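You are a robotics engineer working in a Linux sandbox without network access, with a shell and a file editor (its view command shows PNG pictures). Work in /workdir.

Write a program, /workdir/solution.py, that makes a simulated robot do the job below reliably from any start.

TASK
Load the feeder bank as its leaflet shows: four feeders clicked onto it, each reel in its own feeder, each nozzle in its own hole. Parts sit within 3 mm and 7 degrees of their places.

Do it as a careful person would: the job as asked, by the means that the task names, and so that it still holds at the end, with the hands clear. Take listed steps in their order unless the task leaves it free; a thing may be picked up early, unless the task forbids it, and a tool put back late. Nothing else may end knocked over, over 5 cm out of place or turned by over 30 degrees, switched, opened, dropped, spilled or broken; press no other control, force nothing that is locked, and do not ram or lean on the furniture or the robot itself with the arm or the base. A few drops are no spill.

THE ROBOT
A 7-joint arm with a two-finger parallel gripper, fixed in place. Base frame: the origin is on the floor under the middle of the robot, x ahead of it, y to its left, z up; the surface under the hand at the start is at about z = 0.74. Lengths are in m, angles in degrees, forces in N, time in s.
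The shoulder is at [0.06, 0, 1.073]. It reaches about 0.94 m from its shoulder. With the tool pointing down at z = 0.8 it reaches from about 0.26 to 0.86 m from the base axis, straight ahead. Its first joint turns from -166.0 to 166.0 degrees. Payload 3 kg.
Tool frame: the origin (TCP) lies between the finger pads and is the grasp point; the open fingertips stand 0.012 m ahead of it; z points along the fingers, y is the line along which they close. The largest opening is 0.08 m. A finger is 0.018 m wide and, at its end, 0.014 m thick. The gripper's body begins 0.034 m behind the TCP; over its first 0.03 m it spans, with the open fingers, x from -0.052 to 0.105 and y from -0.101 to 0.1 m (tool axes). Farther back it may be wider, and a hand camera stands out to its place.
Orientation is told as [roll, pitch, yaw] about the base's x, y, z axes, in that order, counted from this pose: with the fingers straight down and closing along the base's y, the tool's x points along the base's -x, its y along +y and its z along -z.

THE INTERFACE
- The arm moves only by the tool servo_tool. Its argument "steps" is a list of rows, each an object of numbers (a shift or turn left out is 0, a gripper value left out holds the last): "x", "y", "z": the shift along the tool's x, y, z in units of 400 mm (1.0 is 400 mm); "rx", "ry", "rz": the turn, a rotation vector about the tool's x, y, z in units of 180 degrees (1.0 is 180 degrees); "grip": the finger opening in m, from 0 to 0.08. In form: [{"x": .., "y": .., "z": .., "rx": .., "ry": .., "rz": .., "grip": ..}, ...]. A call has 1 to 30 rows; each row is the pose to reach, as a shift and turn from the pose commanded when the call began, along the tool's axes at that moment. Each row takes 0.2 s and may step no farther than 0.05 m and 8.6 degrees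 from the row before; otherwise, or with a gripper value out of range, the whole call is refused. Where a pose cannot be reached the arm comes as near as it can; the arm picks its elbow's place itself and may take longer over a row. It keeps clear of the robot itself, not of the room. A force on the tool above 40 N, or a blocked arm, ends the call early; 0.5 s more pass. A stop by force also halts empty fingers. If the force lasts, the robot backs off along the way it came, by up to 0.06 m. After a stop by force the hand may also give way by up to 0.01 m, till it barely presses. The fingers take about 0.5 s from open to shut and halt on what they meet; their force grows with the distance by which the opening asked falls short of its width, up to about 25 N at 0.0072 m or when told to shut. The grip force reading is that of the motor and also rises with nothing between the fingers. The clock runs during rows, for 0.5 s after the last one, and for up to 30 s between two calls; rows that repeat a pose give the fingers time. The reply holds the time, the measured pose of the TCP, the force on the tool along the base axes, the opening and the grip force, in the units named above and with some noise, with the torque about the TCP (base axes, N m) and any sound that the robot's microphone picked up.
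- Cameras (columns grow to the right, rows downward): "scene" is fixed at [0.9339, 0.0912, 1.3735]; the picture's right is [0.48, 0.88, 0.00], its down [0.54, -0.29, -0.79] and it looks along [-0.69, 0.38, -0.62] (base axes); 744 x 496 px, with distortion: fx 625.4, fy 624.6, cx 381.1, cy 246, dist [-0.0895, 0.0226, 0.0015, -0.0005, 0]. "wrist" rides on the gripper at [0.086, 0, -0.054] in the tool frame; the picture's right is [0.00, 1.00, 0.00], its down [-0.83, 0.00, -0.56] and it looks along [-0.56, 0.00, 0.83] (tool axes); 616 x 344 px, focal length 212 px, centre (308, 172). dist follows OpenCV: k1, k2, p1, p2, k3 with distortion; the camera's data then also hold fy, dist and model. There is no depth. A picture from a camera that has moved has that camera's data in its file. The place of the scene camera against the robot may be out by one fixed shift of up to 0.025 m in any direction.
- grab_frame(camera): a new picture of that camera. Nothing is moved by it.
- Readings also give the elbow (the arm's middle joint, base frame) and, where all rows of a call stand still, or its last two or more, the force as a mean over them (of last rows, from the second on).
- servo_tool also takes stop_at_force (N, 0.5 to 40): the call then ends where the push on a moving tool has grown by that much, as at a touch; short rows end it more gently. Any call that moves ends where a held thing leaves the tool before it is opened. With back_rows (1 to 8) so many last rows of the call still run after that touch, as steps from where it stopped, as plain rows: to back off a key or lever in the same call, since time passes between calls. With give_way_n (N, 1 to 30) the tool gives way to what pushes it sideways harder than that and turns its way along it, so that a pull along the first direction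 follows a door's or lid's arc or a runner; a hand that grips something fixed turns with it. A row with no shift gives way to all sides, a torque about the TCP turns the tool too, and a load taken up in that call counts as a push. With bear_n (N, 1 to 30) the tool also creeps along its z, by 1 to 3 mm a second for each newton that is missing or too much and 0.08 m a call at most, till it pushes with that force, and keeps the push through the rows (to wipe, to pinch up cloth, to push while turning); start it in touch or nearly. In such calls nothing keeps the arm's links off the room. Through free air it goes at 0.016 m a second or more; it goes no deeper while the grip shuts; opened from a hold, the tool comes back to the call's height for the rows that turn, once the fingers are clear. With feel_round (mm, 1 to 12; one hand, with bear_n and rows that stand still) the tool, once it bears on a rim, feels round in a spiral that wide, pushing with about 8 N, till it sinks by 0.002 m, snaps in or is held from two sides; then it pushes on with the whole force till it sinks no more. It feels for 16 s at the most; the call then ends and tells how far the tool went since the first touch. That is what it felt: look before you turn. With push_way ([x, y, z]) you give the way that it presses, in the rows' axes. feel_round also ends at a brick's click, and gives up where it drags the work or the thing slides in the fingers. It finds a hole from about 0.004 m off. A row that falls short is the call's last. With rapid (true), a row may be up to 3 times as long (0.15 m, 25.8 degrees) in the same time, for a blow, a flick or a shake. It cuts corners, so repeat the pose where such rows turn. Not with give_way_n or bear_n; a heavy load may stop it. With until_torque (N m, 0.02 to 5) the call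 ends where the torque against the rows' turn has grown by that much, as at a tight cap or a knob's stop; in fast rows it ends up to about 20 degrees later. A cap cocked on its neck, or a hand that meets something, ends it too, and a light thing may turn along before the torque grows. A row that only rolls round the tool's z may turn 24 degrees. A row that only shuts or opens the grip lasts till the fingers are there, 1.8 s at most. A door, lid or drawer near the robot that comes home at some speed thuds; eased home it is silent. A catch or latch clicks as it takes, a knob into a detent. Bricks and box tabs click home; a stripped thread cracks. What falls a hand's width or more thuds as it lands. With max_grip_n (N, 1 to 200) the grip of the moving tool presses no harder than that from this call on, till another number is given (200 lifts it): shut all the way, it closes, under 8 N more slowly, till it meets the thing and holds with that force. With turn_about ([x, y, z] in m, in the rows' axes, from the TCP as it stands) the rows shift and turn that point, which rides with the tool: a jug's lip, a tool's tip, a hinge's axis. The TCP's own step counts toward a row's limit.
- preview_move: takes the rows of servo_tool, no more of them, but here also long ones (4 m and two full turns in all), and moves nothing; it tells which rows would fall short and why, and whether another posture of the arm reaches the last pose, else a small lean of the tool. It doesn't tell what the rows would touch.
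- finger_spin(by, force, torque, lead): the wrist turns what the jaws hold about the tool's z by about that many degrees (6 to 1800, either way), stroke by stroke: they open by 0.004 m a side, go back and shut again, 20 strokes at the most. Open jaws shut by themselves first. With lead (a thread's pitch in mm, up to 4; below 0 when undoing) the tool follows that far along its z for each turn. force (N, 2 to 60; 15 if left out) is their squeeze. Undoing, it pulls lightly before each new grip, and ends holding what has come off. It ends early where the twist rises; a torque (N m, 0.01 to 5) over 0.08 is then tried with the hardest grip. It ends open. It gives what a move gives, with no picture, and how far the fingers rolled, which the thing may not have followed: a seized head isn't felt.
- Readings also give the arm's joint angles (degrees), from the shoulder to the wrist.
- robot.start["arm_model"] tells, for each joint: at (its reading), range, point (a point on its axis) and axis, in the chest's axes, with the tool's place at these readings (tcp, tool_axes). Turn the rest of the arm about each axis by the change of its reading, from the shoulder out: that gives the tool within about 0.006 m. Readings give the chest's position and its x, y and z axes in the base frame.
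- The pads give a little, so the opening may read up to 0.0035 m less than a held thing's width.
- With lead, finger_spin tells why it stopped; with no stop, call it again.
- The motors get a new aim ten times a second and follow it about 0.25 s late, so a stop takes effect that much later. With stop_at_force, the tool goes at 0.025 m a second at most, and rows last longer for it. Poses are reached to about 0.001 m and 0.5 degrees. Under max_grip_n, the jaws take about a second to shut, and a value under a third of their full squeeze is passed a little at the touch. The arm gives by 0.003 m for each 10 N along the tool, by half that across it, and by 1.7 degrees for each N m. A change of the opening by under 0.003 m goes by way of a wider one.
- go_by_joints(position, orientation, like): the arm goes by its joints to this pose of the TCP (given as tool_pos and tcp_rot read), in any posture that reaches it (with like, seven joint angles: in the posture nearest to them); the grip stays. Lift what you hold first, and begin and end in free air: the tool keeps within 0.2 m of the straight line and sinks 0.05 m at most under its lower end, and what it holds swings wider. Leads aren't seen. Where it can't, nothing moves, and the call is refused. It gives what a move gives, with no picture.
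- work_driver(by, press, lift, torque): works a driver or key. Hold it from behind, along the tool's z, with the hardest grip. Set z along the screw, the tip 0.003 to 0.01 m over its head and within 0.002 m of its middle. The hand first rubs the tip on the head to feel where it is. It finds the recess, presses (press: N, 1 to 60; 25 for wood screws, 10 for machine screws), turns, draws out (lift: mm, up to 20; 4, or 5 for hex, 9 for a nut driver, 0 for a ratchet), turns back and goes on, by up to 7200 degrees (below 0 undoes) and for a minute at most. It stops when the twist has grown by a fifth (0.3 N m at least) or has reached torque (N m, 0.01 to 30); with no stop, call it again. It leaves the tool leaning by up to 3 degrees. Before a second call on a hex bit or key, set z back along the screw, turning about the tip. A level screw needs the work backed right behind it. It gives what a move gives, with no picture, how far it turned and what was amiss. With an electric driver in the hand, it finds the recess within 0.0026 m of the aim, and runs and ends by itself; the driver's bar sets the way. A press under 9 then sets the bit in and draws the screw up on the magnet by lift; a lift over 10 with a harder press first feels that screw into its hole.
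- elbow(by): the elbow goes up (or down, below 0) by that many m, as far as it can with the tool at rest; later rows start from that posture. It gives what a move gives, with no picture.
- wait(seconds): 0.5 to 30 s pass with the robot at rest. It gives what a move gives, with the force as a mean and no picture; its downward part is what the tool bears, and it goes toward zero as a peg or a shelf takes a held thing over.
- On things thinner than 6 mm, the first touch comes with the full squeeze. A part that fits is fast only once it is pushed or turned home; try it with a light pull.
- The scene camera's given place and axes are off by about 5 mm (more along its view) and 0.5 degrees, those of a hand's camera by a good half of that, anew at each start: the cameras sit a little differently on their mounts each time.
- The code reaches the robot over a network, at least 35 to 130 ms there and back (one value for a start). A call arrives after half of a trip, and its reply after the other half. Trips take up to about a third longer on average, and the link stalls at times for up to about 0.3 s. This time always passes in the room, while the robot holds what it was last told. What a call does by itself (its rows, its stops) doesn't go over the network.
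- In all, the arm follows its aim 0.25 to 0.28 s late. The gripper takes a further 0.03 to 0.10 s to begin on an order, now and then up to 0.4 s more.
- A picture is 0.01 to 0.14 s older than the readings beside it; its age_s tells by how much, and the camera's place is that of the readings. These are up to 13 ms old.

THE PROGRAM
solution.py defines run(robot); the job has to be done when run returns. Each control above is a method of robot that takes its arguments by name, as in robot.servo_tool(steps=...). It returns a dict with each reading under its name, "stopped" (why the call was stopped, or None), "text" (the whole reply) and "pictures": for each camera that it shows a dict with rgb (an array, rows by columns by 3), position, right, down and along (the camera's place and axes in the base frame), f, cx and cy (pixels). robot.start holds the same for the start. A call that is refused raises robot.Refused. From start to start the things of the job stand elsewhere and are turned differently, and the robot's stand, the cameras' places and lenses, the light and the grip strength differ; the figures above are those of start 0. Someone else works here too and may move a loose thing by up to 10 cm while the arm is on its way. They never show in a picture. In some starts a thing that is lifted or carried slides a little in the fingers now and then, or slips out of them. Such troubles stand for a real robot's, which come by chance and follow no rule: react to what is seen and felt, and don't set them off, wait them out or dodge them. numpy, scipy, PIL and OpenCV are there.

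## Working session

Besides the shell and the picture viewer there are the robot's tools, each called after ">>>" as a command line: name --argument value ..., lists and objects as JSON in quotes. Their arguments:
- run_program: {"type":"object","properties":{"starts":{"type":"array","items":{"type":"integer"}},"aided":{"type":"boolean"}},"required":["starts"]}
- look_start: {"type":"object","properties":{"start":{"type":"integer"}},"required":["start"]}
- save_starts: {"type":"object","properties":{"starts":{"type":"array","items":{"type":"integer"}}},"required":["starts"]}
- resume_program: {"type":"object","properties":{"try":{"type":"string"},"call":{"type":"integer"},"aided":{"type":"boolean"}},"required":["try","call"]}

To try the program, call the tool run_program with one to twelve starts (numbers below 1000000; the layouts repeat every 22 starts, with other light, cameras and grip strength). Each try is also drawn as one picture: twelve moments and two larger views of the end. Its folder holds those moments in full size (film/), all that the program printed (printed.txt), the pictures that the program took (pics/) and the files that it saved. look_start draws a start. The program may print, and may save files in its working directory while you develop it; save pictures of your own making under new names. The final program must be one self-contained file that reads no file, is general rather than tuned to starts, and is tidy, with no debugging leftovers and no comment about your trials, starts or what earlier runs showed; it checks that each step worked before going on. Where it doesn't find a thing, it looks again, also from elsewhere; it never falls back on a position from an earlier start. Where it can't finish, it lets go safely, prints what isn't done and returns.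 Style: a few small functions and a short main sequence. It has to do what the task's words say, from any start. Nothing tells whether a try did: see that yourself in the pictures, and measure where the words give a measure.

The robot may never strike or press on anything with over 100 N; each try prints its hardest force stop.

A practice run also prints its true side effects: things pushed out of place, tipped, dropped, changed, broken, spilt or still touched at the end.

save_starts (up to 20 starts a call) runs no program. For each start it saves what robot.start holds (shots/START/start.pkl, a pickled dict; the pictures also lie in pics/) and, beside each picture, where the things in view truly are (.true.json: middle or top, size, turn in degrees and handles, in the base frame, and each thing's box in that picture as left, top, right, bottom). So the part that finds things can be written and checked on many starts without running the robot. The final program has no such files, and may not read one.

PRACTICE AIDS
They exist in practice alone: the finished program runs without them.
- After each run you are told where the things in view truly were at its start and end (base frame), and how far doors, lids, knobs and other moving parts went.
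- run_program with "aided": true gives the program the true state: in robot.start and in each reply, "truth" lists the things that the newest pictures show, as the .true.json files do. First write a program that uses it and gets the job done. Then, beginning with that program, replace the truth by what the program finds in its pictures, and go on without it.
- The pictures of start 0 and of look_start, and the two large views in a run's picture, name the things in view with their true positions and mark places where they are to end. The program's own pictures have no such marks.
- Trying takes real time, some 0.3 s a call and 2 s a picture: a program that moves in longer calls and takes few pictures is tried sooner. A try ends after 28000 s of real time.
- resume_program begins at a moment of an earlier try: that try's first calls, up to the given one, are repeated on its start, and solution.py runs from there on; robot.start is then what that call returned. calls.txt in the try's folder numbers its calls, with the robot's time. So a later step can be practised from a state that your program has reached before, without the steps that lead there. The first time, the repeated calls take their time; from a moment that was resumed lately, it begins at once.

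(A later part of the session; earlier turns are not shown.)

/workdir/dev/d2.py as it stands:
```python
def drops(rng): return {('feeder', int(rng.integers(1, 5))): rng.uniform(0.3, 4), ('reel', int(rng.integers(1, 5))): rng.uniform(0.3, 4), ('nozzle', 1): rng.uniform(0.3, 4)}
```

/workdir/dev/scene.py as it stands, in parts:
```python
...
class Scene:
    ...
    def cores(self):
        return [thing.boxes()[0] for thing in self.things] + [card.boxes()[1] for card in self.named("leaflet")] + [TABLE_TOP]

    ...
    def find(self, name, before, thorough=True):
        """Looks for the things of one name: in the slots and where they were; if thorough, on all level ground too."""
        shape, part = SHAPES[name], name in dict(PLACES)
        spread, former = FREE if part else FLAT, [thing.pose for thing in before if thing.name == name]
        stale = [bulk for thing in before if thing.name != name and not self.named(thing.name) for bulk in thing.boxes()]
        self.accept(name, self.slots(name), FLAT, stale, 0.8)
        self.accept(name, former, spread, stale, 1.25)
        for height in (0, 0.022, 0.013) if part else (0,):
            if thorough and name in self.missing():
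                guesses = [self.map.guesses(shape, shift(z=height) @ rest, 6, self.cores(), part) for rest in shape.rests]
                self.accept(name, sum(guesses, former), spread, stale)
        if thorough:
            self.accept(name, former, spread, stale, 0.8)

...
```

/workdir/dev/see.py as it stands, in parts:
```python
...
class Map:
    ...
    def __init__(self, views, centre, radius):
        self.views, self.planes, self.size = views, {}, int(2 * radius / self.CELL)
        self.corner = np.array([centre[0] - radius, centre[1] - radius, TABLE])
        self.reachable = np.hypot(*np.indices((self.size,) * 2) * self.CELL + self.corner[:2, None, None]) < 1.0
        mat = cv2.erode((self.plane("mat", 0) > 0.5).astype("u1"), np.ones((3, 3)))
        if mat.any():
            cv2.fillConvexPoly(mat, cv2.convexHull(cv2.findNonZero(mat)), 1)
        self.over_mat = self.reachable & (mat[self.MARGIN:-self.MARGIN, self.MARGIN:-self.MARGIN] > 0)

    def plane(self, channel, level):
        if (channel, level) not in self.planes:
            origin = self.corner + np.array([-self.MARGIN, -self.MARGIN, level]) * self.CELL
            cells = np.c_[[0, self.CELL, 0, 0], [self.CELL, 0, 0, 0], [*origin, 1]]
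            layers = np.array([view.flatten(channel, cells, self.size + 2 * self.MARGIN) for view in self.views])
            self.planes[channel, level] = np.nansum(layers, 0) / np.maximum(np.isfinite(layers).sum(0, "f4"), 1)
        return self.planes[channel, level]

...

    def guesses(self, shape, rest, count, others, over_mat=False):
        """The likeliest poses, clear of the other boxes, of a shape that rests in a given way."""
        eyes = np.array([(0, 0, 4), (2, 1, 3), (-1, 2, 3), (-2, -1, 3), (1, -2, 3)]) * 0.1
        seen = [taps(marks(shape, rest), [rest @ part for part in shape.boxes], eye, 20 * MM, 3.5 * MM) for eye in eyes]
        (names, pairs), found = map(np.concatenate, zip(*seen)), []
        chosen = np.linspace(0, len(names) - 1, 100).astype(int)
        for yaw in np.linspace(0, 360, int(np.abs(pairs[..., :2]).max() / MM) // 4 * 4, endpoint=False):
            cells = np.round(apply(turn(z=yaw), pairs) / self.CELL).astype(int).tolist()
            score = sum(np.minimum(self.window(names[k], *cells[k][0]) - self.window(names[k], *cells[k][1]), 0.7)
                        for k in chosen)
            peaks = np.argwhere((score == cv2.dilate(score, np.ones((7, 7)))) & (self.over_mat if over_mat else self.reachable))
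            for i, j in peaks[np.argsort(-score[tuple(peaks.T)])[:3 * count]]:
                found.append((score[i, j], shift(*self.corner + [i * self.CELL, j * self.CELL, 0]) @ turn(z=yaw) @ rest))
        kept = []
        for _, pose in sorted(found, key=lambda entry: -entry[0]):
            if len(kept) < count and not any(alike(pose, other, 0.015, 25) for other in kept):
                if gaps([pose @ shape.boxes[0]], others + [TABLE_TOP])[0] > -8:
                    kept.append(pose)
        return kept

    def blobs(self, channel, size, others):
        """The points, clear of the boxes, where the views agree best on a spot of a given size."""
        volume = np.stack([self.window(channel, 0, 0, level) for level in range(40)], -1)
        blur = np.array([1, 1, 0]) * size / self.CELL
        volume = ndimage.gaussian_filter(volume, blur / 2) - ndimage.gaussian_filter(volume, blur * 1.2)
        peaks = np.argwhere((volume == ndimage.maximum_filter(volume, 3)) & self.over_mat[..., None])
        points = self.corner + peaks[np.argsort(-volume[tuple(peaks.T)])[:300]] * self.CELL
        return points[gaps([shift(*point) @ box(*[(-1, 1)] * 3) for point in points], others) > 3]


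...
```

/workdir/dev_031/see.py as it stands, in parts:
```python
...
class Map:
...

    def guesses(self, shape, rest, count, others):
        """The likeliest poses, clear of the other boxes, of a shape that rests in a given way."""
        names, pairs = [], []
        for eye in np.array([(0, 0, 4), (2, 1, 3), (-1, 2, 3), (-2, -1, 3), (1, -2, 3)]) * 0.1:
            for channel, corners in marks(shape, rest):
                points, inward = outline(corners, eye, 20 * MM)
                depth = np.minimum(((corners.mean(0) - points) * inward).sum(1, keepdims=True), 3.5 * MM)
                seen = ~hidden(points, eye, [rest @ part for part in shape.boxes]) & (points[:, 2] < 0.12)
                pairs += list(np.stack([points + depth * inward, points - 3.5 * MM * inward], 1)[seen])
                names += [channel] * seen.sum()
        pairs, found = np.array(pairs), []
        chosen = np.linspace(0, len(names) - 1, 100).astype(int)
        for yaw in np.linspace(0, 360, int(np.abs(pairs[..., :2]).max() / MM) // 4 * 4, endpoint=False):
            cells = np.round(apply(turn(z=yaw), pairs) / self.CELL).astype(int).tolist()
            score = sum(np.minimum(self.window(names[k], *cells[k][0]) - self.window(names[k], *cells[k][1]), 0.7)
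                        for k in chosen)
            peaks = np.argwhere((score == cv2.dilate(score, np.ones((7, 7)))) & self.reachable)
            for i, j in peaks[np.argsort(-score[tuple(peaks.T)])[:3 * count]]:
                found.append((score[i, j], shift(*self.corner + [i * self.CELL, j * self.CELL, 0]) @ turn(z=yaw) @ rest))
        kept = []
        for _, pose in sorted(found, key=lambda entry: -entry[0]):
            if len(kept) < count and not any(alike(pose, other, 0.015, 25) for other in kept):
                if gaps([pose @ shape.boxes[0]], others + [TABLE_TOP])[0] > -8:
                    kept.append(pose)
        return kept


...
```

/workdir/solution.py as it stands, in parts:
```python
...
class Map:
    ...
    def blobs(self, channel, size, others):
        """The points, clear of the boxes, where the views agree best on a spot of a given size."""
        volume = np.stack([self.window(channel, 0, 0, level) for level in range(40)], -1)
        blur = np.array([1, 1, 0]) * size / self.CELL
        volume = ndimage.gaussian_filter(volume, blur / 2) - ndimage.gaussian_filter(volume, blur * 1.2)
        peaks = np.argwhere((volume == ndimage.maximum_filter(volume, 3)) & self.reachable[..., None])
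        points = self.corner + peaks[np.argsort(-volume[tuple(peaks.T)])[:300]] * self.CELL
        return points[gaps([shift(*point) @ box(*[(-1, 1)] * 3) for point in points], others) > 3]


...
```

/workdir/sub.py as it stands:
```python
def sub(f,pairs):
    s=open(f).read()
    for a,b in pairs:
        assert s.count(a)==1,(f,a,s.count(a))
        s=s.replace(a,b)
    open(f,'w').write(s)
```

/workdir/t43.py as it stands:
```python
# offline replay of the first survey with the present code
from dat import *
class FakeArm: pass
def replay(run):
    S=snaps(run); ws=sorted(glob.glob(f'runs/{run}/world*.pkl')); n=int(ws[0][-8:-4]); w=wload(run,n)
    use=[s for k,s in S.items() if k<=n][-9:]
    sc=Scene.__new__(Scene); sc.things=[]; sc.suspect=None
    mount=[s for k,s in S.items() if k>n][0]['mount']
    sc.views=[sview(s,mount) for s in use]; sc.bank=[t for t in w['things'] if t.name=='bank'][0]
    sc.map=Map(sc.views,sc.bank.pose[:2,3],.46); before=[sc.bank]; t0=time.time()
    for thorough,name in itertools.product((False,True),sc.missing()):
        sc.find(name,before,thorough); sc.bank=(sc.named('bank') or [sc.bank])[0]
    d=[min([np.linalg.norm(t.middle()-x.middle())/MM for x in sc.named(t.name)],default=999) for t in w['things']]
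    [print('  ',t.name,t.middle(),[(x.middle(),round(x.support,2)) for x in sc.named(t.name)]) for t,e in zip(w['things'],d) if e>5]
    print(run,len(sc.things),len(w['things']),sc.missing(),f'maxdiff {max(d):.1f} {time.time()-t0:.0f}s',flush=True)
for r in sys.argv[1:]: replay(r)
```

View /workdir/v/a.png

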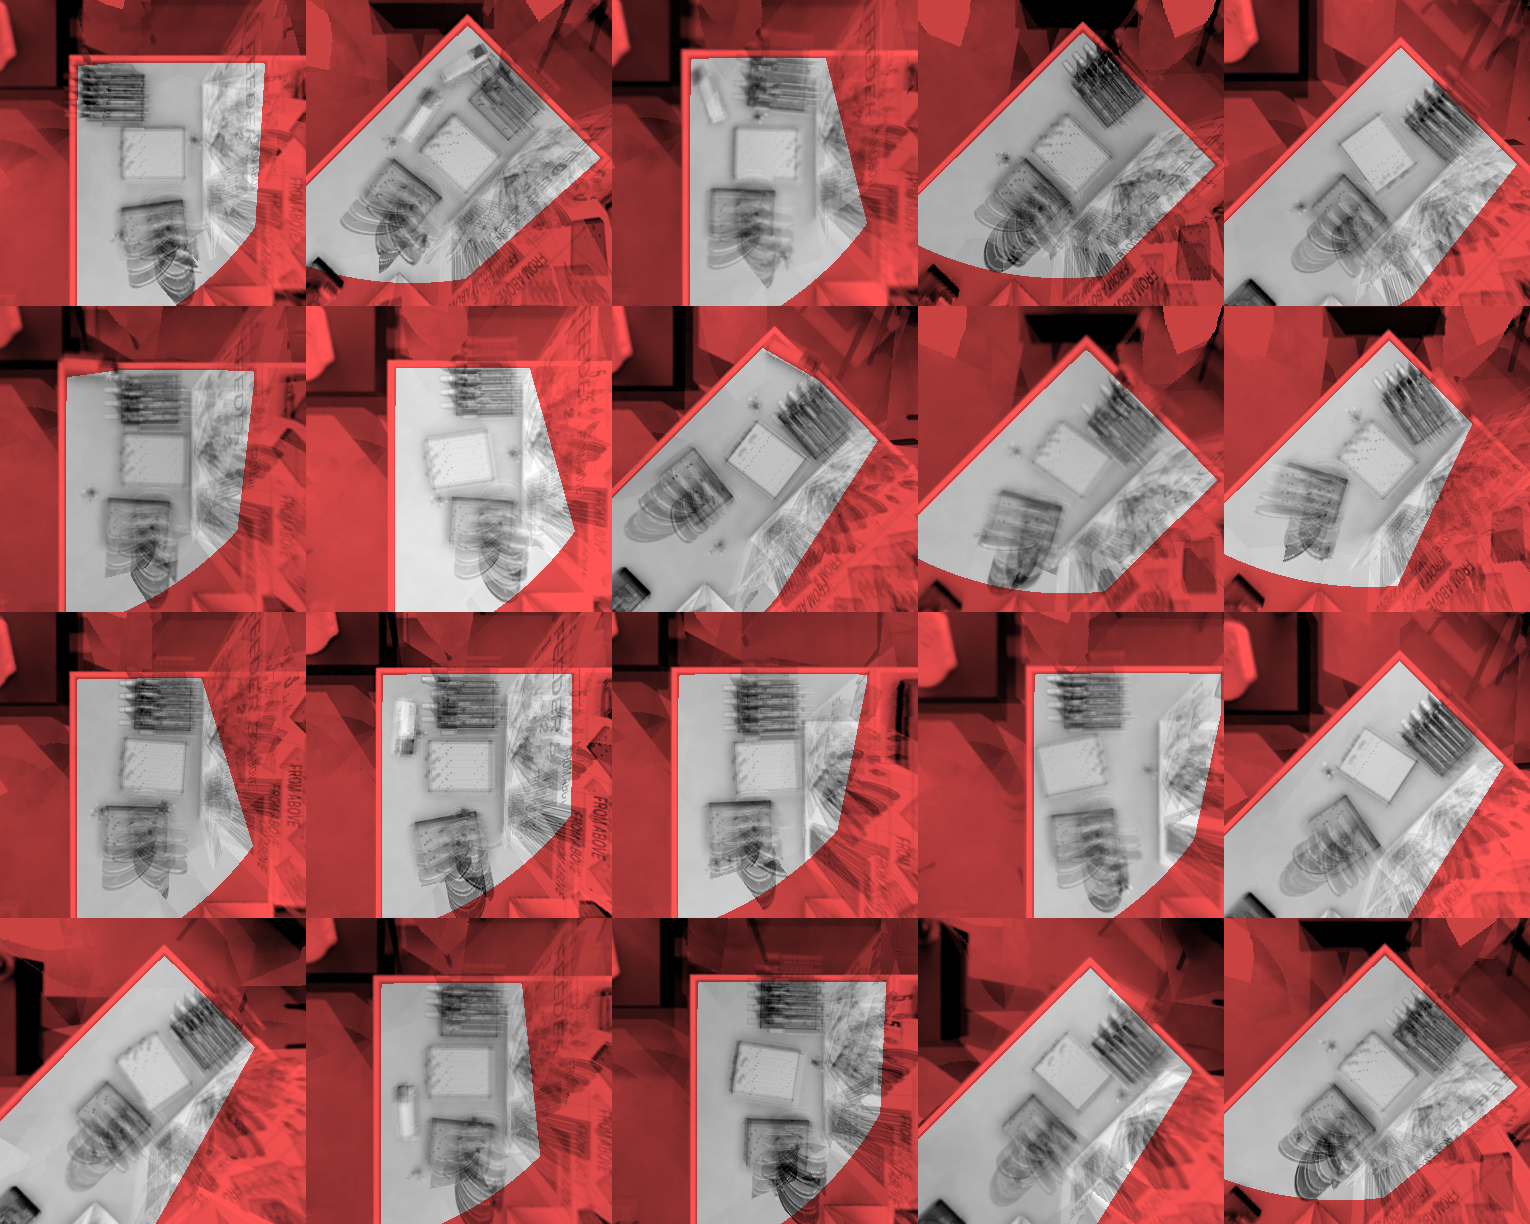

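```bash
cd /workdir && python3 - <<'E'
from sub import sub
sub('dev/scene.py',[(", 6, self.cores(), part) for",", 6, self.cores()) for")])
sub('dev/see.py',[('''        mat = cv2.erode((self.plane("mat", 0) > 0.5).astype("u1"), np.ones((3, 3)))
        if mat.any():
            cv2.fillConvexPoly(mat, cv2.convexHull(cv2.findNonZero(mat)), 1)
        self.over_mat = self.reachable & (mat[self.MARGIN:-self.MARGIN, self.MARGIN:-self.MARGIN] > 0)
''',''),
('def guesses(self, shape, rest, count, others, over_mat=False):','def guesses(self, shape, rest, count, others):'),
('np.ones((7, 7)))) & (self.over_mat if over_mat else self.reachable))','np.ones((7, 7)))) & self.reachable)'),
('3)) & self.over_mat[..., None])','3)) & self.reachable[..., None])')])
E
grep SURVEY runs/047_start79/log.txt | cut -c1-220; grep -c . runs/047_start79/calls.txt
```

```text
  37   54.8 SURVEY 9 views; missing [] cpu56 leal:0.80 banb:0.83 fees:0.57 rees:0.57 feef:0.46 feef:0.40 feef:0.40 feef:0.38 whir:0.60 blur:0.55 yelr:0.63 redr:0.63 gren:0.67 oran:0.83
 145  246.9 SURVEY 10 views; missing [] cpu189 banb:0.77 leal:0.82 fees:0.63 rees:0.67 feef:0.43 feef:0.39 feef:0.35 whir:0.53 blur:0.55 yelr:0.63 redr:0.67 gren:0.64 oran:0.83 feef:0.47
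 375  597.3 SURVEY 16 views; missing [] cpu301 banb:0.75 leal:0.81 fees:0.68 rees:0.67 feef:0.43 feef:0.40 whir:0.51 blur:0.63 yelr:0.66 redr:0.66 gren:0.68 oran:0.83 feef:0.45 feef:0.44
 520  889.1 SURVEY 16 views; missing [] cpu408 banb:0.75 leal:0.82 fees:0.67 rees:0.67 feef:0.44 feef:0.41 whir:0.57 blur:0.56 yelr:0.65 redr:0.64 gren:0.66 oran:0.82 feef:0.46 feef:0.45
 604 1074.8 SURVEY 16 views; missing [] cpu514 banb:0.74 leal:0.82 fees:0.61 rees:0.67 feef:0.43 feef:0.40 whir:0.54 blur:0.57 yelr:0.66 redr:0.65 gren:0.66 oran:0.84 feef:0.60 feef:0.45
 714 1289.1 SURVEY 15 views; missing [] cpu641 banb:0.74 leal:0.82 fees:0.68 rees:0.67 feef:0.43 feef:0.40 whir:0.53 blur:0.56 yelr:0.65 redr:0.66 gren:0.66 oran:0.71 feef:0.39 feef:0.47
1000 1681.2 SURVEY 9 views; missing [] cpu704 banb:0.66 leal:0.81 fees:0.61 feef:0.43 feef:0.43 feef:0.42 feef:0.39 whir:0.52 yelr:0.71 redr:0.68 gren:0.65 oran:0.81 rees:0.52 blur:0.68
1285 2015.3 SURVEY 6 views; missing [] cpu743 banb:0.68 leal:0.82 fees:0.62 rees:0.64 feef:0.44 feef:0.44 feef:0.41 feef:0.38 whir:0.51 blur:0.45 yelr:0.62 redr:0.51 gren:0.34 oran:0.56
1285
```

```bash
cd /workdir && (python3 t43.py 031_start52 019_start45 > v/a.txt &  python3 t43.py 019_start49 031_start55; wait; cat v/a.txt); python3 t9.py 0 2>&1 | tail -3 | cut -c1-200; sh build.sh "trace.py d2.py"
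```

```text
019_start49 14 14 [] maxdiff 2.4 96s
031_start55 14 14 [] maxdiff 3.3 88s
031_start52 14 14 [] maxdiff 2.6 99s
019_start45 14 14 [] maxdiff 2.9 88s
    9s 391 calls
    ASIDE feef c5.8 w45 g[13,-67,22] lean29/60 4s h1.02
    press 3.8 3.8 3.8 3.8
```

>>> run_program --starts '[74,75,77,78,80,81,82,83,84,85]' --aided true

```text
start 74: the program ran to its end; ended at 1212 s after 559 calls; force stops 0; side effects: wj feeder2 on the floor; picture: runs/048_start74/film.png
truly, at the start (base frame, m): feeder bank middle [0.599, 0.017, 0.751], turned -36.0 degrees; mini reel middle [0.803, -0.094, 0.793], turned -16.0 degrees; mini reel middle [0.738, -0.075, 0.793], turned -16.0 degrees; mini reel middle [0.836, -0.103, 0.793], turned -16.0 degrees; mini reel middle [0.77, -0.085, 0.793], turned -16.0 degrees; placer nozzle middle [0.823, -0.238, 0.756], turned -63.0 degrees; placer nozzle middle [0.574, -0.146, 0.756], turned -38.0 degrees; tape feeder middle [0.464, 0.208, 0.772], turned -45.0 degrees; tape feeder middle [0.488, 0.184, 0.772], turned -45.0 degrees; tape feeder middle [0.399, 0.212, 0.749], turned -40.0 degrees; tape feeder middle [0.536, 0.136, 0.772], turned -45.0 degrees; feeder stand middle [0.5, 0.172, 0.746], turned -45.0 degrees; feeder bank leaflet middle [0.788, 0.201, 0.873], turned -45.0 degrees; reel stand middle [0.779, -0.119, 0.751], turned -16.0 degrees
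truly, at the end (base frame, m): feeder bank middle [0.598, 0.016, 0.751], turned -36.0 degrees; mini reel middle [0.803, -0.094, 0.793], turned -16.0 degrees; mini reel middle [0.738, -0.075, 0.793], turned -16.0 degrees; mini reel middle [0.836, -0.103, 0.793], turned -16.0 degrees; mini reel middle [0.77, -0.085, 0.793], turned -16.0 degrees; placer nozzle middle [0.823, -0.238, 0.756], turned -63.0 degrees; placer nozzle middle [0.574, -0.146, 0.756], turned -38.0 degrees; tape feeder middle [0.562, 0.058, 0.781], turned -35.0 degrees; tape feeder middle [0.62, 0.017, 0.781], turned -36.0 degrees; tape feeder middle [0.319, -0.274, 0.009], turned 167.0 degrees; tape feeder middle [0.59, 0.037, 0.782], turned -36.0 degrees; reel stand middle [0.779, -0.119, 0.751], turned -16.0 degrees
Looking again: the feeder is not between the fingers.
Looking again: the feeder is not between the fingers.
Looking again: the feeder is not between the fingers.
Looking again: no feeder can be taken to its place.
Looking again: no feeder can be taken to its place.
Looking again: no feeder can be taken to its place.
Not in place: feeder, white reel, blue reel, yellow reel, red reel, green nozzle, orange nozzle.

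start 75: the program ran to its end; ended at 1038 s after 684 calls; force stops 0; side effects: none; picture: runs/048_start75/film.png
truly, at the start (base frame, m): feeder bank middle [0.619, 0.028, 0.751], turned -43.0 degrees; mini reel middle [0.742, -0.144, 0.793], turned -17.0 degrees; mini reel middle [0.677, -0.125, 0.793], turned -17.0 degrees; mini reel middle [0.774, -0.154, 0.793], turned -17.0 degrees; mini reel middle [0.709, -0.134, 0.793], turned -17.0 degrees; placer nozzle middle [0.879, -0.117, 0.756], turned -152.0 degrees; placer nozzle middle [0.495, -0.034, 0.756], turned 57.0 degrees; tape feeder middle [0.444, 0.242, 0.753], turned -144.0 degrees; tape feeder middle [0.456, 0.161, 0.772], turned -54.0 degrees; tape feeder middle [0.476, 0.134, 0.772], turned -54.0 degrees; tape feeder middle [0.496, 0.106, 0.772], turned -54.0 degrees; reel stand middle [0.716, -0.169, 0.751], turned -17.0 degrees
truly, at the end (base frame, m): feeder bank middle [0.618, 0.027, 0.751], turned -43.0 degrees; mini reel middle [0.601, 0.089, 0.824], turned -43.0 degrees; mini reel middle [0.628, 0.064, 0.824], turned -43.0 degrees; mini reel middle [0.653, 0.04, 0.824], turned -43.0 degrees; mini reel middle [0.68, 0.015, 0.824], turned -43.0 degrees; placer nozzle middle [0.906, -0.102, 0.748], turned 119.0 degrees; placer nozzle middle [0.495, -0.034, 0.756], turned 57.0 degrees; tape feeder middle [0.613, 0.049, 0.781], turned -43.0 degrees; tape feeder middle [0.64, 0.025, 0.781], turned -43.0 degrees; tape feeder middle [0.587, 0.074, 0.781], turned -43.0 degrees; tape feeder middle [0.666, 0.0, 0.781], turned -43.0 degrees; reel stand middle [0.716, -0.169, 0.751], turned -17.0 degrees; feeder stand middle [0.466, 0.147, 0.746], turned -54.0 degrees
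Looking again: the feeder is not between the fingers.
Looking again: the white reel is not between the fingers.
Looking again: the green nozzle is not between the fingers.
Looking again: no green nozzle can be taken to its place.
Looking again: no green nozzle can be taken to its place.
Looking again: no green nozzle can be taken to its place.
Not in place: green nozzle, orange nozzle.

start 77: the program ran to its end; ended at 918 s after 578 calls; force stops 0; side effects: none; picture: runs/048_start77/film.png
truly, at the start (base frame, m): feeder bank middle [0.465, 0.457, 0.751], turned 0.0 degrees; mini reel middle [0.695, 0.459, 0.793], turned 10.0 degrees; mini reel middle [0.628, 0.447, 0.793], turned 10.0 degrees; mini reel middle [0.729, 0.465, 0.793], turned 10.0 degrees; mini reel middle [0.662, 0.453, 0.793], turned 10.0 degrees; placer nozzle middle [0.595, 0.466, 0.756], turned 89.0 degrees; placer nozzle middle [0.369, 0.338, 0.756], turned 170.0 degrees; tape feeder middle [0.231, 0.475, 0.772], turned 0.0 degrees; tape feeder middle [0.352, 0.297, 0.749], turned 1.0 degrees; tape feeder middle [0.299, 0.475, 0.772], turned 0.0 degrees; tape feeder middle [0.333, 0.475, 0.772], turned 0.0 degrees; feeder stand middle [0.282, 0.475, 0.746], turned 0.0 degrees; feeder bank leaflet middle [0.461, 0.687, 0.873], turned -2.0 degrees; reel stand middle [0.684, 0.426, 0.751], turned 10.0 degrees
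truly, at the end (base frame, m): feeder bank middle [0.465, 0.457, 0.751], turned 0.0 degrees; mini reel middle [0.411, 0.49, 0.824], turned 0.0 degrees; mini reel middle [0.447, 0.49, 0.824], turned 0.0 degrees; mini reel middle [0.457, 0.293, 0.79], turned 30.0 degrees; mini reel middle [0.661, 0.477, 0.769], turned 170.0 degrees; placer nozzle middle [0.54, 0.32, 0.748], turned 145.0 degrees; placer nozzle middle [0.369, 0.338, 0.756], turned 170.0 degrees; tape feeder middle [0.483, 0.47, 0.781], turned 0.0 degrees; tape feeder middle [0.447, 0.47, 0.781], turned 0.0 degrees; tape feeder middle [0.411, 0.47, 0.781], turned 0.0 degrees; tape feeder middle [0.519, 0.47, 0.781], turned 0.0 degrees; reel stand middle [0.684, 0.426, 0.751], turned 10.0 degrees; feeder stand middle [0.282, 0.475, 0.746], turned 0.0 degrees
Looking again: the feeder is not between the fingers.
Looking again: the yellow reel is not between the fingers.
Looking again: the green nozzle is not between the fingers.
Looking again: no yellow reel can be taken to its place.
Looking again: no yellow reel can be taken to its place.
Looking again: no yellow reel can be taken to its place.
Not in place: yellow reel, red reel, green nozzle, orange nozzle.

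start 78: the program ran to its end; ended at 976 s after 680 calls; force stops 0; side effects: none; picture: runs/048_start78/film.png
truly, at the start (base frame, m): feeder bank middle [0.466, 0.538, 0.751], turned 3.0 degrees; mini reel middle [0.656, 0.493, 0.793], turned 2.0 degrees; mini reel middle [0.588, 0.491, 0.793], turned 2.0 degrees; mini reel middle [0.69, 0.494, 0.793], turned 2.0 degrees; mini reel middle [0.622, 0.492, 0.793], turned 2.0 degrees; placer nozzle middle [0.749, 0.387, 0.756], turned -60.0 degrees; placer nozzle middle [0.737, 0.425, 0.756], turned 34.0 degrees; tape feeder middle [0.242, 0.535, 0.772], turned 1.0 degrees; tape feeder middle [0.276, 0.536, 0.772], turned 1.0 degrees; tape feeder middle [0.31, 0.537, 0.772], turned 1.0 degrees; tape feeder middle [0.344, 0.538, 0.772], turned 1.0 degrees; feeder stand middle [0.293, 0.537, 0.746], turned 1.0 degrees
truly, at the end (base frame, m): feeder bank middle [0.465, 0.537, 0.751], turned 3.0 degrees; mini reel middle [0.409, 0.567, 0.824], turned 3.0 degrees; mini reel middle [0.446, 0.569, 0.824], turned 2.0 degrees; mini reel middle [0.481, 0.573, 0.824], turned 3.0 degrees; mini reel middle [0.518, 0.573, 0.824], turned 3.0 degrees; placer nozzle middle [0.445, 0.457, 0.768], turned 41.0 degrees; placer nozzle middle [0.493, 0.459, 0.768], turned 55.0 degrees; tape feeder middle [0.482, 0.551, 0.781], turned 3.0 degrees; tape feeder middle [0.411, 0.547, 0.781], turned 3.0 degrees; tape feeder middle [0.518, 0.553, 0.781], turned 3.0 degrees; tape feeder middle [0.447, 0.549, 0.781], turned 3.0 degrees; reel stand middle [0.64, 0.461, 0.751], turned 2.0 degrees; feeder bank leaflet middle [0.542, 0.749, 0.873], turned 0.0 degrees
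Looking again: the feeder is not between the fingers.
Looking again: the red reel is not between the fingers.
Looking again: the green nozzle is not between the fingers.
Looking again: the green nozzle is not where it should be.
The bank is loaded.

start 80: the program ran to its end; ended at 986 s after 443 calls; force stops 0; side effects: none; picture: runs/048_start80/film.png
truly, at the start (base frame, m): feeder bank middle [0.329, 0.454, 0.751], turned -34.0 degrees; mini reel middle [0.565, 0.358, 0.793], turned -56.0 degrees; mini reel middle [0.527, 0.414, 0.793], turned -56.0 degrees; mini reel middle [0.584, 0.329, 0.793], turned -56.0 degrees; mini reel middle [0.546, 0.386, 0.793], turned -56.0 degrees; placer nozzle middle [0.351, 0.31, 0.756], turned -46.0 degrees; placer nozzle middle [0.613, 0.278, 0.756], turned 130.0 degrees; tape feeder middle [0.216, 0.671, 0.772], turned -45.0 degrees; tape feeder middle [0.24, 0.647, 0.772], turned -45.0 degrees; tape feeder middle [0.264, 0.623, 0.772], turned -45.0 degrees; tape feeder middle [0.288, 0.599, 0.772], turned -45.0 degrees; reel stand middle [0.53, 0.354, 0.751], turned -56.0 degrees; thumb nut middle [0.77, 0.086, 0.83], turned -45.0 degrees; finger guard middle [0.795, 0.06, 0.818], turned -45.0 degrees; drive fan middle [0.795, 0.06, 0.805], turned -45.0 degrees; drive heat sink middle [0.795, 0.06, 0.786], turned -45.0 degrees
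truly, at the end (base frame, m): feeder bank middle [0.329, 0.454, 0.751], turned -33.0 degrees; mini reel middle [0.565, 0.358, 0.793], turned -56.0 degrees; mini reel middle [0.527, 0.414, 0.793], turned -56.0 degrees; mini reel middle [0.584, 0.329, 0.793], turned -56.0 degrees; mini reel middle [0.546, 0.386, 0.793], turned -56.0 degrees; placer nozzle middle [0.351, 0.31, 0.756], turned -46.0 degrees; placer nozzle middle [0.613, 0.278, 0.756], turned 130.0 degrees; tape feeder middle [0.351, 0.509, 0.813], turned -2.0 degrees; tape feeder middle [0.291, 0.494, 0.781], turned -34.0 degrees; tape feeder middle [0.321, 0.474, 0.782], turned -33.0 degrees; tape feeder middle [0.351, 0.455, 0.781], turned -33.0 degrees; reel stand middle [0.53, 0.354, 0.751], turned -56.0 degrees; feeder bank leaflet middle [0.54, 0.66, 0.873], turned -45.0 degrees
Looking again: the feeder is not between the fingers.
Looking again: the feeder is not between the fingers.
Looking again: no feeder can be taken to its place.
Looking again: no feeder can be taken to its place.
Looking again: no feeder can be taken to its place.
Not in place: feeder, feeder, white reel, blue reel, yellow reel, red reel, green nozzle, orange nozzle.

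start 81: the program ran to its end; ended at 1022 s after 717 calls; force stops 0; side effects: none; picture: runs/048_start81/film.png
truly, at the start (base frame, m): feeder bank middle [0.153, 0.629, 0.751], turned -55.0 degrees; mini reel middle [0.327, 0.518, 0.793], turned -45.0 degrees; mini reel middle [0.279, 0.566, 0.793], turned -45.0 degrees; mini reel middle [0.352, 0.494, 0.793], turned -45.0 degrees; mini reel middle [0.303, 0.542, 0.793], turned -45.0 degrees; placer nozzle middle [0.392, 0.45, 0.756], turned 17.0 degrees; placer nozzle middle [0.419, 0.505, 0.756], turned 105.0 degrees; tape feeder middle [0.005, 0.824, 0.772], turned -51.0 degrees; tape feeder middle [0.026, 0.797, 0.772], turned -51.0 degrees; tape feeder middle [0.048, 0.771, 0.772], turned -51.0 degrees; tape feeder middle [0.069, 0.744, 0.772], turned -51.0 degrees; thumb nut middle [0.558, 0.227, 0.83], turned -45.0 degrees; finger guard middle [0.583, 0.202, 0.818], turned -45.0 degrees; thumb nut middle [0.609, 0.176, 0.83], turned -45.0 degrees; drive fan middle [0.583, 0.202, 0.805], turned -45.0 degrees; drive heat sink middle [0.583, 0.202, 0.786], turned -45.0 degrees
truly, at the end (base frame, m): feeder bank middle [0.153, 0.628, 0.751], turned -55.0 degrees; mini reel middle [0.149, 0.691, 0.824], turned -55.0 degrees; mini reel middle [0.17, 0.662, 0.824], turned -55.0 degrees; mini reel middle [0.191, 0.632, 0.824], turned -55.0 degrees; mini reel middle [0.214, 0.605, 0.824], turned -55.0 degrees; placer nozzle middle [0.075, 0.603, 0.768], turned -43.0 degrees; placer nozzle middle [0.102, 0.563, 0.768], turned 5.0 degrees; tape feeder middle [0.194, 0.591, 0.781], turned -55.0 degrees; tape feeder middle [0.174, 0.621, 0.781], turned -55.0 degrees; tape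 feeder middle [0.133, 0.68, 0.781], turned -55.0 degrees; tape feeder middle [0.153, 0.65, 0.781], turned -55.0 degrees; feeder bank leaflet middle [0.309, 0.807, 0.873], turned -45.0 degrees; reel stand middle [0.293, 0.508, 0.751], turned -45.0 degrees
Looking again: the feeder is not between the fingers.
Looking again: the white reel is not between the fingers.
Looking again: the yellow reel is not between the fingers.
Looking again: the green nozzle is not between the fingers.
Looking again: it found no way there; nothing moved.
The bank is loaded.

start 82: the program ran to its end; ended at 594 s after 328 calls; force stops 0; side effects: none; picture: runs/048_start82/film.png
truly, at the start (base frame, m): feeder bank middle [0.457, 0.463, 0.751], turned 0.0 degrees; mini reel middle [0.691, 0.496, 0.793], turned -6.0 degrees; mini reel middle [0.624, 0.502, 0.793], turned -6.0 degrees; mini reel middle [0.725, 0.492, 0.793], turned -6.0 degrees; mini reel middle [0.657, 0.499, 0.793], turned -6.0 degrees; placer nozzle middle [0.594, 0.503, 0.756], turned -80.0 degrees; placer nozzle middle [0.751, 0.338, 0.756], turned -7.0 degrees; tape feeder middle [0.231, 0.493, 0.772], turned -1.0 degrees; tape feeder middle [0.265, 0.493, 0.772], turned -1.0 degrees; tape feeder middle [0.299, 0.492, 0.772], turned -1.0 degrees; tape feeder middle [0.574, 0.308, 0.749], turned -80.0 degrees; feeder stand middle [0.282, 0.492, 0.746], turned -1.0 degrees; feeder bank leaflet middle [0.469, 0.699, 0.873], turned -1.0 degrees; reel stand middle [0.671, 0.466, 0.751], turned -6.0 degrees
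truly, at the end (base frame, m): feeder bank middle [0.457, 0.463, 0.751], turned 0.0 degrees; mini reel middle [0.691, 0.496, 0.793], turned -6.0 degrees; mini reel middle [0.624, 0.502, 0.793], turned -6.0 degrees; mini reel middle [0.725, 0.492, 0.793], turned -6.0 degrees; mini reel middle [0.657, 0.499, 0.793], turned -6.0 degrees; placer nozzle middle [0.594, 0.503, 0.756], turned -80.0 degrees; placer nozzle middle [0.751, 0.338, 0.756], turned -7.0 degrees; tape feeder middle [0.369, 0.487, 0.764], turned 0.0 degrees; tape feeder middle [0.475, 0.476, 0.782], turned 0.0 degrees; tape feeder middle [0.403, 0.476, 0.782], turned 0.0 degrees; tape feeder middle [0.439, 0.476, 0.782], turned 0.0 degrees; reel stand middle [0.671, 0.466, 0.751], turned -6.0 degrees
Looking again: the feeder is not between the fingers.
Looking again: no feeder can be taken to its place.
Looking again: no feeder can be taken to its place.
Looking again: no feeder can be taken to its place.
Not in place: feeder, white reel, blue reel, yellow reel, red reel, green nozzle, orange nozzle.

start 83: the program ran to its end; ended at 858 s after 569 calls; force stops 0; side effects: none; picture: runs/048_start83/film.png
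truly, at the start (base frame, m): feeder bank middle [0.361, 0.531, 0.751], turned -9.0 degrees; mini reel middle [0.589, 0.596, 0.793], turned -2.0 degrees; mini reel middle [0.521, 0.598, 0.793], turned -2.0 degrees; mini reel middle [0.623, 0.595, 0.793], turned -2.0 degrees; mini reel middle [0.555, 0.597, 0.793], turned -2.0 degrees; placer nozzle middle [0.335, 0.678, 0.756], turned 153.0 degrees; placer nozzle middle [0.686, 0.552, 0.756], turned 154.0 degrees; tape feeder middle [0.112, 0.601, 0.772], turned -1.0 degrees; tape feeder middle [0.146, 0.6, 0.772], turned -1.0 degrees; tape feeder middle [0.18, 0.599, 0.772], turned -1.0 degrees; tape feeder middle [0.214, 0.598, 0.772], turned -1.0 degrees; reel stand middle [0.571, 0.565, 0.751], turned -2.0 degrees; feeder stand middle [0.163, 0.599, 0.746], turned -1.0 degrees; feeder bank leaflet middle [0.365, 0.799, 0.873], turned 0.0 degrees
truly, at the end (base frame, m): feeder bank middle [0.361, 0.531, 0.751], turned -9.0 degrees; mini reel middle [0.312, 0.573, 0.824], turned -9.0 degrees; mini reel middle [0.347, 0.567, 0.824], turned -9.0 degrees; mini reel middle [0.384, 0.561, 0.824], turned -8.0 degrees; mini reel middle [0.419, 0.556, 0.824], turned -9.0 degrees; placer nozzle middle [0.359, 0.658, 0.748], turned -131.0 degrees; placer nozzle middle [0.686, 0.552, 0.756], turned 154.0 degrees; tape feeder middle [0.38, 0.541, 0.781], turned -9.0 degrees; tape feeder middle [0.345, 0.547, 0.781], turned -9.0 degrees; tape feeder middle [0.309, 0.552, 0.781], turned -9.0 degrees; tape feeder middle [0.416, 0.536, 0.781], turned -9.0 degrees; reel stand middle [0.571, 0.565, 0.751], turned -2.0 degrees
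Looking again: the green nozzle is not between the fingers.
Looking again: the feeder is not between the fingers.
Looking again: the blue reel is not between the fingers.
Looking again: the hand cannot be raised.
Looking again: no green nozzle can be taken to its place.
Looking again: no green nozzle can be taken to its place.
Looking again: no green nozzle can be taken to its place.
Not in place: green nozzle, orange nozzle.

start 84: the program ran to its end; ended at 989 s after 656 calls; force stops 0; side effects: none; picture: runs/048_start84/film.png
truly, at the start (base frame, m): feeder bank middle [0.256, 0.606, 0.751], turned -43.0 degrees; mini reel middle [0.469, 0.518, 0.793], turned -45.0 degrees; mini reel middle [0.421, 0.566, 0.793], turned -45.0 degrees; mini reel middle [0.493, 0.494, 0.793], turned -45.0 degrees; mini reel middle [0.445, 0.542, 0.793], turned -45.0 degrees; placer nozzle middle [0.321, 0.751, 0.756], turned -176.0 degrees; placer nozzle middle [0.577, 0.445, 0.756], turned 45.0 degrees; tape feeder middle [0.055, 0.79, 0.749], turned -25.0 degrees; tape feeder middle [0.17, 0.785, 0.772], turned -45.0 degrees; tape feeder middle [0.194, 0.761, 0.772], turned -45.0 degrees; tape feeder middle [0.218, 0.737, 0.772], turned -45.0 degrees; reel stand middle [0.435, 0.508, 0.751], turned -45.0 degrees
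truly, at the end (base frame, m): feeder bank middle [0.257, 0.606, 0.751], turned -43.0 degrees; mini reel middle [0.24, 0.667, 0.824], turned -43.0 degrees; mini reel middle [0.267, 0.642, 0.824], turned -43.0 degrees; mini reel middle [0.294, 0.619, 0.824], turned -44.0 degrees; mini reel middle [0.319, 0.593, 0.824], turned -43.0 degrees; placer nozzle middle [0.31, 0.778, 0.748], turned -156.0 degrees; placer nozzle middle [0.577, 0.445, 0.756], turned 45.0 degrees; tape feeder middle [0.253, 0.628, 0.781], turned -43.0 degrees; tape feeder middle [0.305, 0.578, 0.781], turned -44.0 degrees; tape feeder middle [0.279, 0.603, 0.781], turned -43.0 degrees; tape feeder middle [0.226, 0.652, 0.781], turned -44.0 degrees; reel stand middle [0.435, 0.508, 0.751], turned -45.0 degrees
Looking again: the green nozzle is not between the fingers.
Looking again: the feeder is not between the fingers.
Looking again: the red reel is not between the fingers.
Looking again: no green nozzle can be taken to its place.
Looking again: no green nozzle can be taken to its place.
Looking again: no green nozzle can be taken to its place.
Not in place: green nozzle, orange nozzle.

start 85: the program ran to its end; ended at 460 s after 241 calls; force stops 0; side effects: none; picture: runs/048_start85/film.png
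truly, at the start (base frame, m): feeder bank middle [0.615, 0.11, 0.751], turned -44.0 degrees; mini reel middle [0.799, 0.001, 0.793], turned -48.0 degrees; mini reel middle [0.753, 0.051, 0.793], turned -48.0 degrees; mini reel middle [0.822, -0.024, 0.793], turned -48.0 degrees; mini reel middle [0.776, 0.026, 0.793], turned -48.0 degrees; placer nozzle middle [0.809, -0.124, 0.756], turned -166.0 degrees; placer nozzle middle [0.539, -0.026, 0.756], turned -48.0 degrees; tape feeder middle [0.469, 0.295, 0.772], turned -41.0 degrees; tape feeder middle [0.494, 0.273, 0.772], turned -41.0 degrees; tape feeder middle [0.52, 0.25, 0.772], turned -41.0 degrees; tape feeder middle [0.545, 0.228, 0.772], turned -41.0 degrees; feeder stand middle [0.507, 0.262, 0.746], turned -41.0 degrees; reel stand middle [0.765, -0.007, 0.751], turned -48.0 degrees; feeder bank leaflet middle [0.791, 0.263, 0.873], turned -45.0 degrees
truly, at the end (base frame, m): feeder bank middle [0.614, 0.11, 0.751], turned -43.0 degrees; mini reel middle [0.799, 0.001, 0.793], turned -48.0 degrees; mini reel middle [0.753, 0.051, 0.793], turned -48.0 degrees; mini reel middle [0.822, -0.024, 0.793], turned -48.0 degrees; mini reel middle [0.776, 0.026, 0.793], turned -48.0 degrees; placer nozzle middle [0.809, -0.124, 0.756], turned -166.0 degrees; placer nozzle middle [0.539, -0.026, 0.756], turned -48.0 degrees; tape feeder middle [0.636, 0.107, 0.781], turned -43.0 degrees; tape feeder middle [0.584, 0.156, 0.781], turned -43.0 degrees; tape feeder middle [0.569, 0.195, 0.761], turned -43.0 degrees; tape feeder middle [0.61, 0.131, 0.782], turned -43.0 degrees; reel stand middle [0.765, -0.007, 0.751], turned -48.0 degrees
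Looking again: the feeder is not between the fingers.
Looking again: no feeder can be taken to its place.
Looking again: no feeder can be taken to its place.
Looking again: no feeder can be taken to its place.
Not in place: feeder, white reel, blue reel, yellow reel, red reel, green nozzle, orange nozzle.
```

```bash
cd /workdir; cp sol_036.py solution.py; for k in 74 75 77 80; do r=runs/048_start$k; echo $r; grep 'INJECT\|TROUBLE\|odd\|PROP\|ASIDE\|SEARCH\|left the' $r/log.txt | grep -v 'SEARCHED.*up\[-\?0.00 -\?0.00 1.00' | cut -c1-150 | awk '!s[substr($0,13,60)]++'; done
```

```text
runs/048_start74
  36   59.7    odd tape feeder [0.399, 0.212, 0.749] -40.0 90 [0.74, 0.758]
  80  147.0    . servo [485.1 180.3 820.3] F [-0.8 -0.3 -0.3] w 0.0001 [] stopped in row 7: the held thing left the tool; the commanded pose is now th
  80  147.0 TROUBLE pick the feeder is not between the fingers ['pick', 'slide', 'note']
 100  173.2 SEARCH feeder [489 184 779] missing [] ['0.46', '0.45', '0.42', '0.60'] cpu207
 120  228.2 SEARCHED feeder 0.60 [385.2 225.6 747.4] yaw-44.0 up[-1.00 0.00 0.00] TRUE[-1.6 -0.2 0.4] yaw-40.0 tilt90 cpu250
 120  228.2 SEARCHED feeder 0.54 [462.7 208.8 751.9] yaw-45.0 up[-0.04 -0.01 1.00] TRUE[0.7 0.1 1.1] yaw-45.0 tilt0 cpu250
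 196  346.0 ASIDE feeder cost 5.6 w45 g[-12 -67 22] lean 15/15 to [608 -252 749] cpu274
 211  369.6 INJECTED DROP feeder [470 123 876] ['heard: thud']
 216  369.6 TROUBLE set_aside the feeder is not between the fingers ['set_aside', 'put_down', 'bring', 'travel', 'jump', 'note']
 236  402.4 SEARCH feeder [474 195 875] missing [] ['0.44', '0.44', '0.42', '0.57'] cpu341
 256  457.2 SEARCHED feeder 0.56 [455.4 207.5 761.4] yaw-25.3 up[-1.00 0.01 -0.01] TRUE[-0.7 -0.2 0.5] yaw-26.0 tilt90 cpu383
 256  457.2    odd tape feeder [0.473, 0.199, 0.762] -26.0 90 [0.753, 0.771]
 256  457.2 ASIDE feeder cost 3.3 w45 g[-8 -36 22] lean 18/72 to [518 -103 816] cpu390
 318  556.5    . go_by [481.2 -103.4 953.8] F [0.3 1.3 0.0] w 0.0001 ['heard: thud, thud'] the held thing left the tool; the commanded pose is now the
 318  556.5 TROUBLE mount the feeder is not between the fingers ['mount', 'bring', 'travel', 'jump', 'note']
 342  587.2 SEARCH feeder [515 -84 907] missing ['feeder'] ['0.46', '0.44', '0.41'] cpu477
 399  744.2    odd tape feeder [0.319, -0.274, 0.009] 167.0 90 [0.0, 0.018]
 399  744.2 TROUBLE fill no feeder can be taken to its place ['fill']
 420  802.0 SEARCH feeder [515 -84 907] missing ['feeder'] ['0.44', '0.44', '0.43'] cpu944
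 498 1016.0 SEARCH feeder [515 -84 907] missing ['feeder'] ['0.45', '0.43', '0.42'] cpu1470
runs/048_start75
  41   71.0    odd tape feeder [0.444, 0.242, 0.753] -144.0 90 [0.74, 0.765]
  41   71.0 ASIDE feeder cost 10.1 w45 g[-15 62 22] lean 8/5 to [529 -143 749] cpu136
  59  123.7 INJECTED DROP feeder [392 207 836] []
  64  123.7 TROUBLE set_aside the feeder is not between the fingers ['set_aside', 'put_down', 'bring', 'travel', 'creep', 'jump', 'note']
  88  164.0 SEARCH feeder [455 226 817] missing [] ['0.57', '0.53', '0.53', '0.66'] cpu226
 128  269.4    odd tape feeder [0.441, 0.244, 0.755] -45.0 105 [0.735, 0.774]
 128  269.4 ASIDE feeder cost 5.4 w45 g[-12 -36 22] lean 21/72 to [507 -92 816] cpu441
 364  548.3 INJECTED DROP white reel [676 -126 912] []
 369  548.3 TROUBLE mount the white reel is not between the fingers ['mount', 'bring', 'travel', 'creep', 'jump', 'note']
 389  580.0 SEARCH white reel [676 -125 871] missing [] ['0.51'] cpu466
 403  612.6 SEARCHED white reel 0.52 [678.1 -124.8 793.3] yaw-15.5 up[0.03 -0.01 1.00] TRUE[-1.3 0.5 -0.3] yaw-16.0 tilt3 cpu485
 574  807.5 INJECTED DROP green nozzle [879 -117 930] ['heard: thud']
 579  807.5 TROUBLE mount the green nozzle is not between the fingers ['mount', 'bring', 'travel', 'creep', 'jump', 'note']
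 599  839.4 SEARCH green nozzle [880 -118 894] missing [] ['0.75'] cpu511
 613  874.9 SEARCHED green nozzle 0.76 [892.2 -106.0 749.5] yaw-75.3 up[0.01 0.99 -0.16] TRUE[-0.2 0.8 -1.6] yaw119.0 tilt90 cpu521
 613  874.9    odd mini reel [0.628, 0.064, 0.824] -43.0 5 [0.77, 0.878]
 613  874.9    odd placer nozzle [0.906, -0.102, 0.748] 119.0 90 [0.74, 0.756]
 613  874.9 TROUBLE fill no green nozzle can be taken to its place ['fill']
 633  915.4 SEARCH green nozzle [880 -118 894] missing [] ['0.78'] cpu543
 647  947.3 SEARCHED green nozzle 0.77 [891.9 -106.0 750.5] yaw-72.6 up[0.00 0.98 -0.18] TRUE[-0.4 0.2 -1.2] yaw119.0 tilt90 cpu553
 667  985.7 SEARCH green nozzle [880 -118 894] missing [] ['0.76'] cpu573
 681 1016.8 SEARCHED green nozzle 0.77 [892.1 -106.3 749.6] yaw-73.1 up[0.00 0.98 -0.17] TRUE[0.0 0.9 -1.4] yaw119.0 tilt90 cpu584
runs/048_start77
  36   59.9    odd tape feeder [0.352, 0.297, 0.749] 1.0 90 [0.74, 0.758]
  36   59.9 ASIDE feeder cost 4.3 w45 g[-8 -36 22] lean 18/72 to [455 289 816] cpu128
 133  198.7 INJECTED DROP feeder [472 468 900] []
 138  198.7 TROUBLE mount the feeder is not between the fingers ['mount', 'bring', 'travel', 'jump', 'note']
 158  230.4 SEARCH feeder [472 473 859] missing ['feeder'] ['0.50', '0.48', '0.45'] cpu244
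 172  278.0 SEARCHED feeder 0.58 [392.5 489.0 769.6] yaw-0.4 up[-0.03 -0.01 1.00] TRUE[-0.1 -0.1 0.4] yaw0.0 tilt0 cpu284
 385  526.6 INJECTED DROP yellow reel [544 485 930] []
 390  526.6 TROUBLE mount the yellow reel is not between the fingers ['mount', 'bring', 'travel', 'jump', 'note']
 410  558.8 SEARCH yellow reel [544 485 889] missing [] ['0.63'] cpu327
 424  605.1 SEARCHED yellow reel 0.63 [659.9 475.6 767.5] yaw-193.4 up[-0.99 -0.05 -0.14] TRUE[-1.3 -1.7 -0.9] yaw-168.0 tilt90 cpu346
 424  605.1    odd mini reel [0.411, 0.49, 0.824] 0.0 5 [0.77, 0.878]
 424  605.1    odd mini reel [0.661, 0.477, 0.769] -168.0 90 [0.763, 0.774]
 424  605.1 ASIDE green nozzle cost 2.6 w8 g[0 0 34] lean 0/0 to [515 267 740] cpu355
 442  654.1 INJECTED DROP green nozzle [530 293 840] []
 447  654.1 TROUBLE set_aside the green nozzle is not between the fingers ['set_aside', 'put_down', 'bring', 'travel', 'jump', 'note']
 469  691.7 SEARCH green nozzle [530 293 806] missing [] ['0.76'] cpu378
 488  736.6 SEARCHED yellow reel 0.63 [658.8 475.8 767.9] yaw-194.7 up[-0.99 -0.07 -0.14] TRUE[-0.8 -1.8 -1.9] yaw-168.0 tilt90 cpu391
 488  736.6 SEARCHED green nozzle 0.79 [548.6 332.6 749.2] yaw-214.5 up[0.00 1.00 -0.09] TRUE[0.0 0.2 -0.7] yaw145.0 tilt90 cpu391
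 488  736.6    odd placer nozzle [0.54, 0.32, 0.748] 145.0 90 [0.737, 0.759]
 488  736.6 ASIDE red reel cost 2.9 w11 g[0 -11 40] lean 15/15 to [454 297 791] cpu399
 528  797.9 TROUBLE fill no yellow reel can be taken to its place ['fill']
 549  830.0    odd mini reel [0.457, 0.293, 0.79] 30.0 6 [0.735, 0.844]
 549  830.0    odd mini reel [0.661, 0.477, 0.769] 170.0 90 [0.763, 0.774]
runs/048_start80
  88  147.8    . servo [284.3 595.3 822.1] F [-0.3 0.1 -0.8] w 0.0 [] stopped in row 7: the held thing left the tool; the commanded pose is now the me
  88  147.8 TROUBLE pick the feeder is not between the fingers ['pick', 'slide', 'note']
 107  173.3 SEARCH feeder [288 599 781] missing [] ['0.49', '0.48', '0.46', '0.45'] cpu124
 121  215.6 SEARCHED feeder 0.59 [214.6 671.8 751.4] yaw-44.9 up[-0.02 -0.01 1.00] TRUE[1.2 0.2 1.6] yaw-45.0 tilt0 cpu176
 202  330.1 INJECTED DROP feeder [378 431 899] ['heard: snap']
 207  330.1 TROUBLE mount the feeder is not between the fingers ['mount', 'bring', 'travel', 'jump', 'note']
 226  361.7 SEARCH feeder [381 435 854] missing ['feeder'] ['0.47', '0.43'] cpu272
 283  520.6    odd tape feeder [0.351, 0.509, 0.813] -2.0 89 [0.803, 0.824]
 283  520.6 TROUBLE fill no feeder can be taken to its place ['fill']
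```

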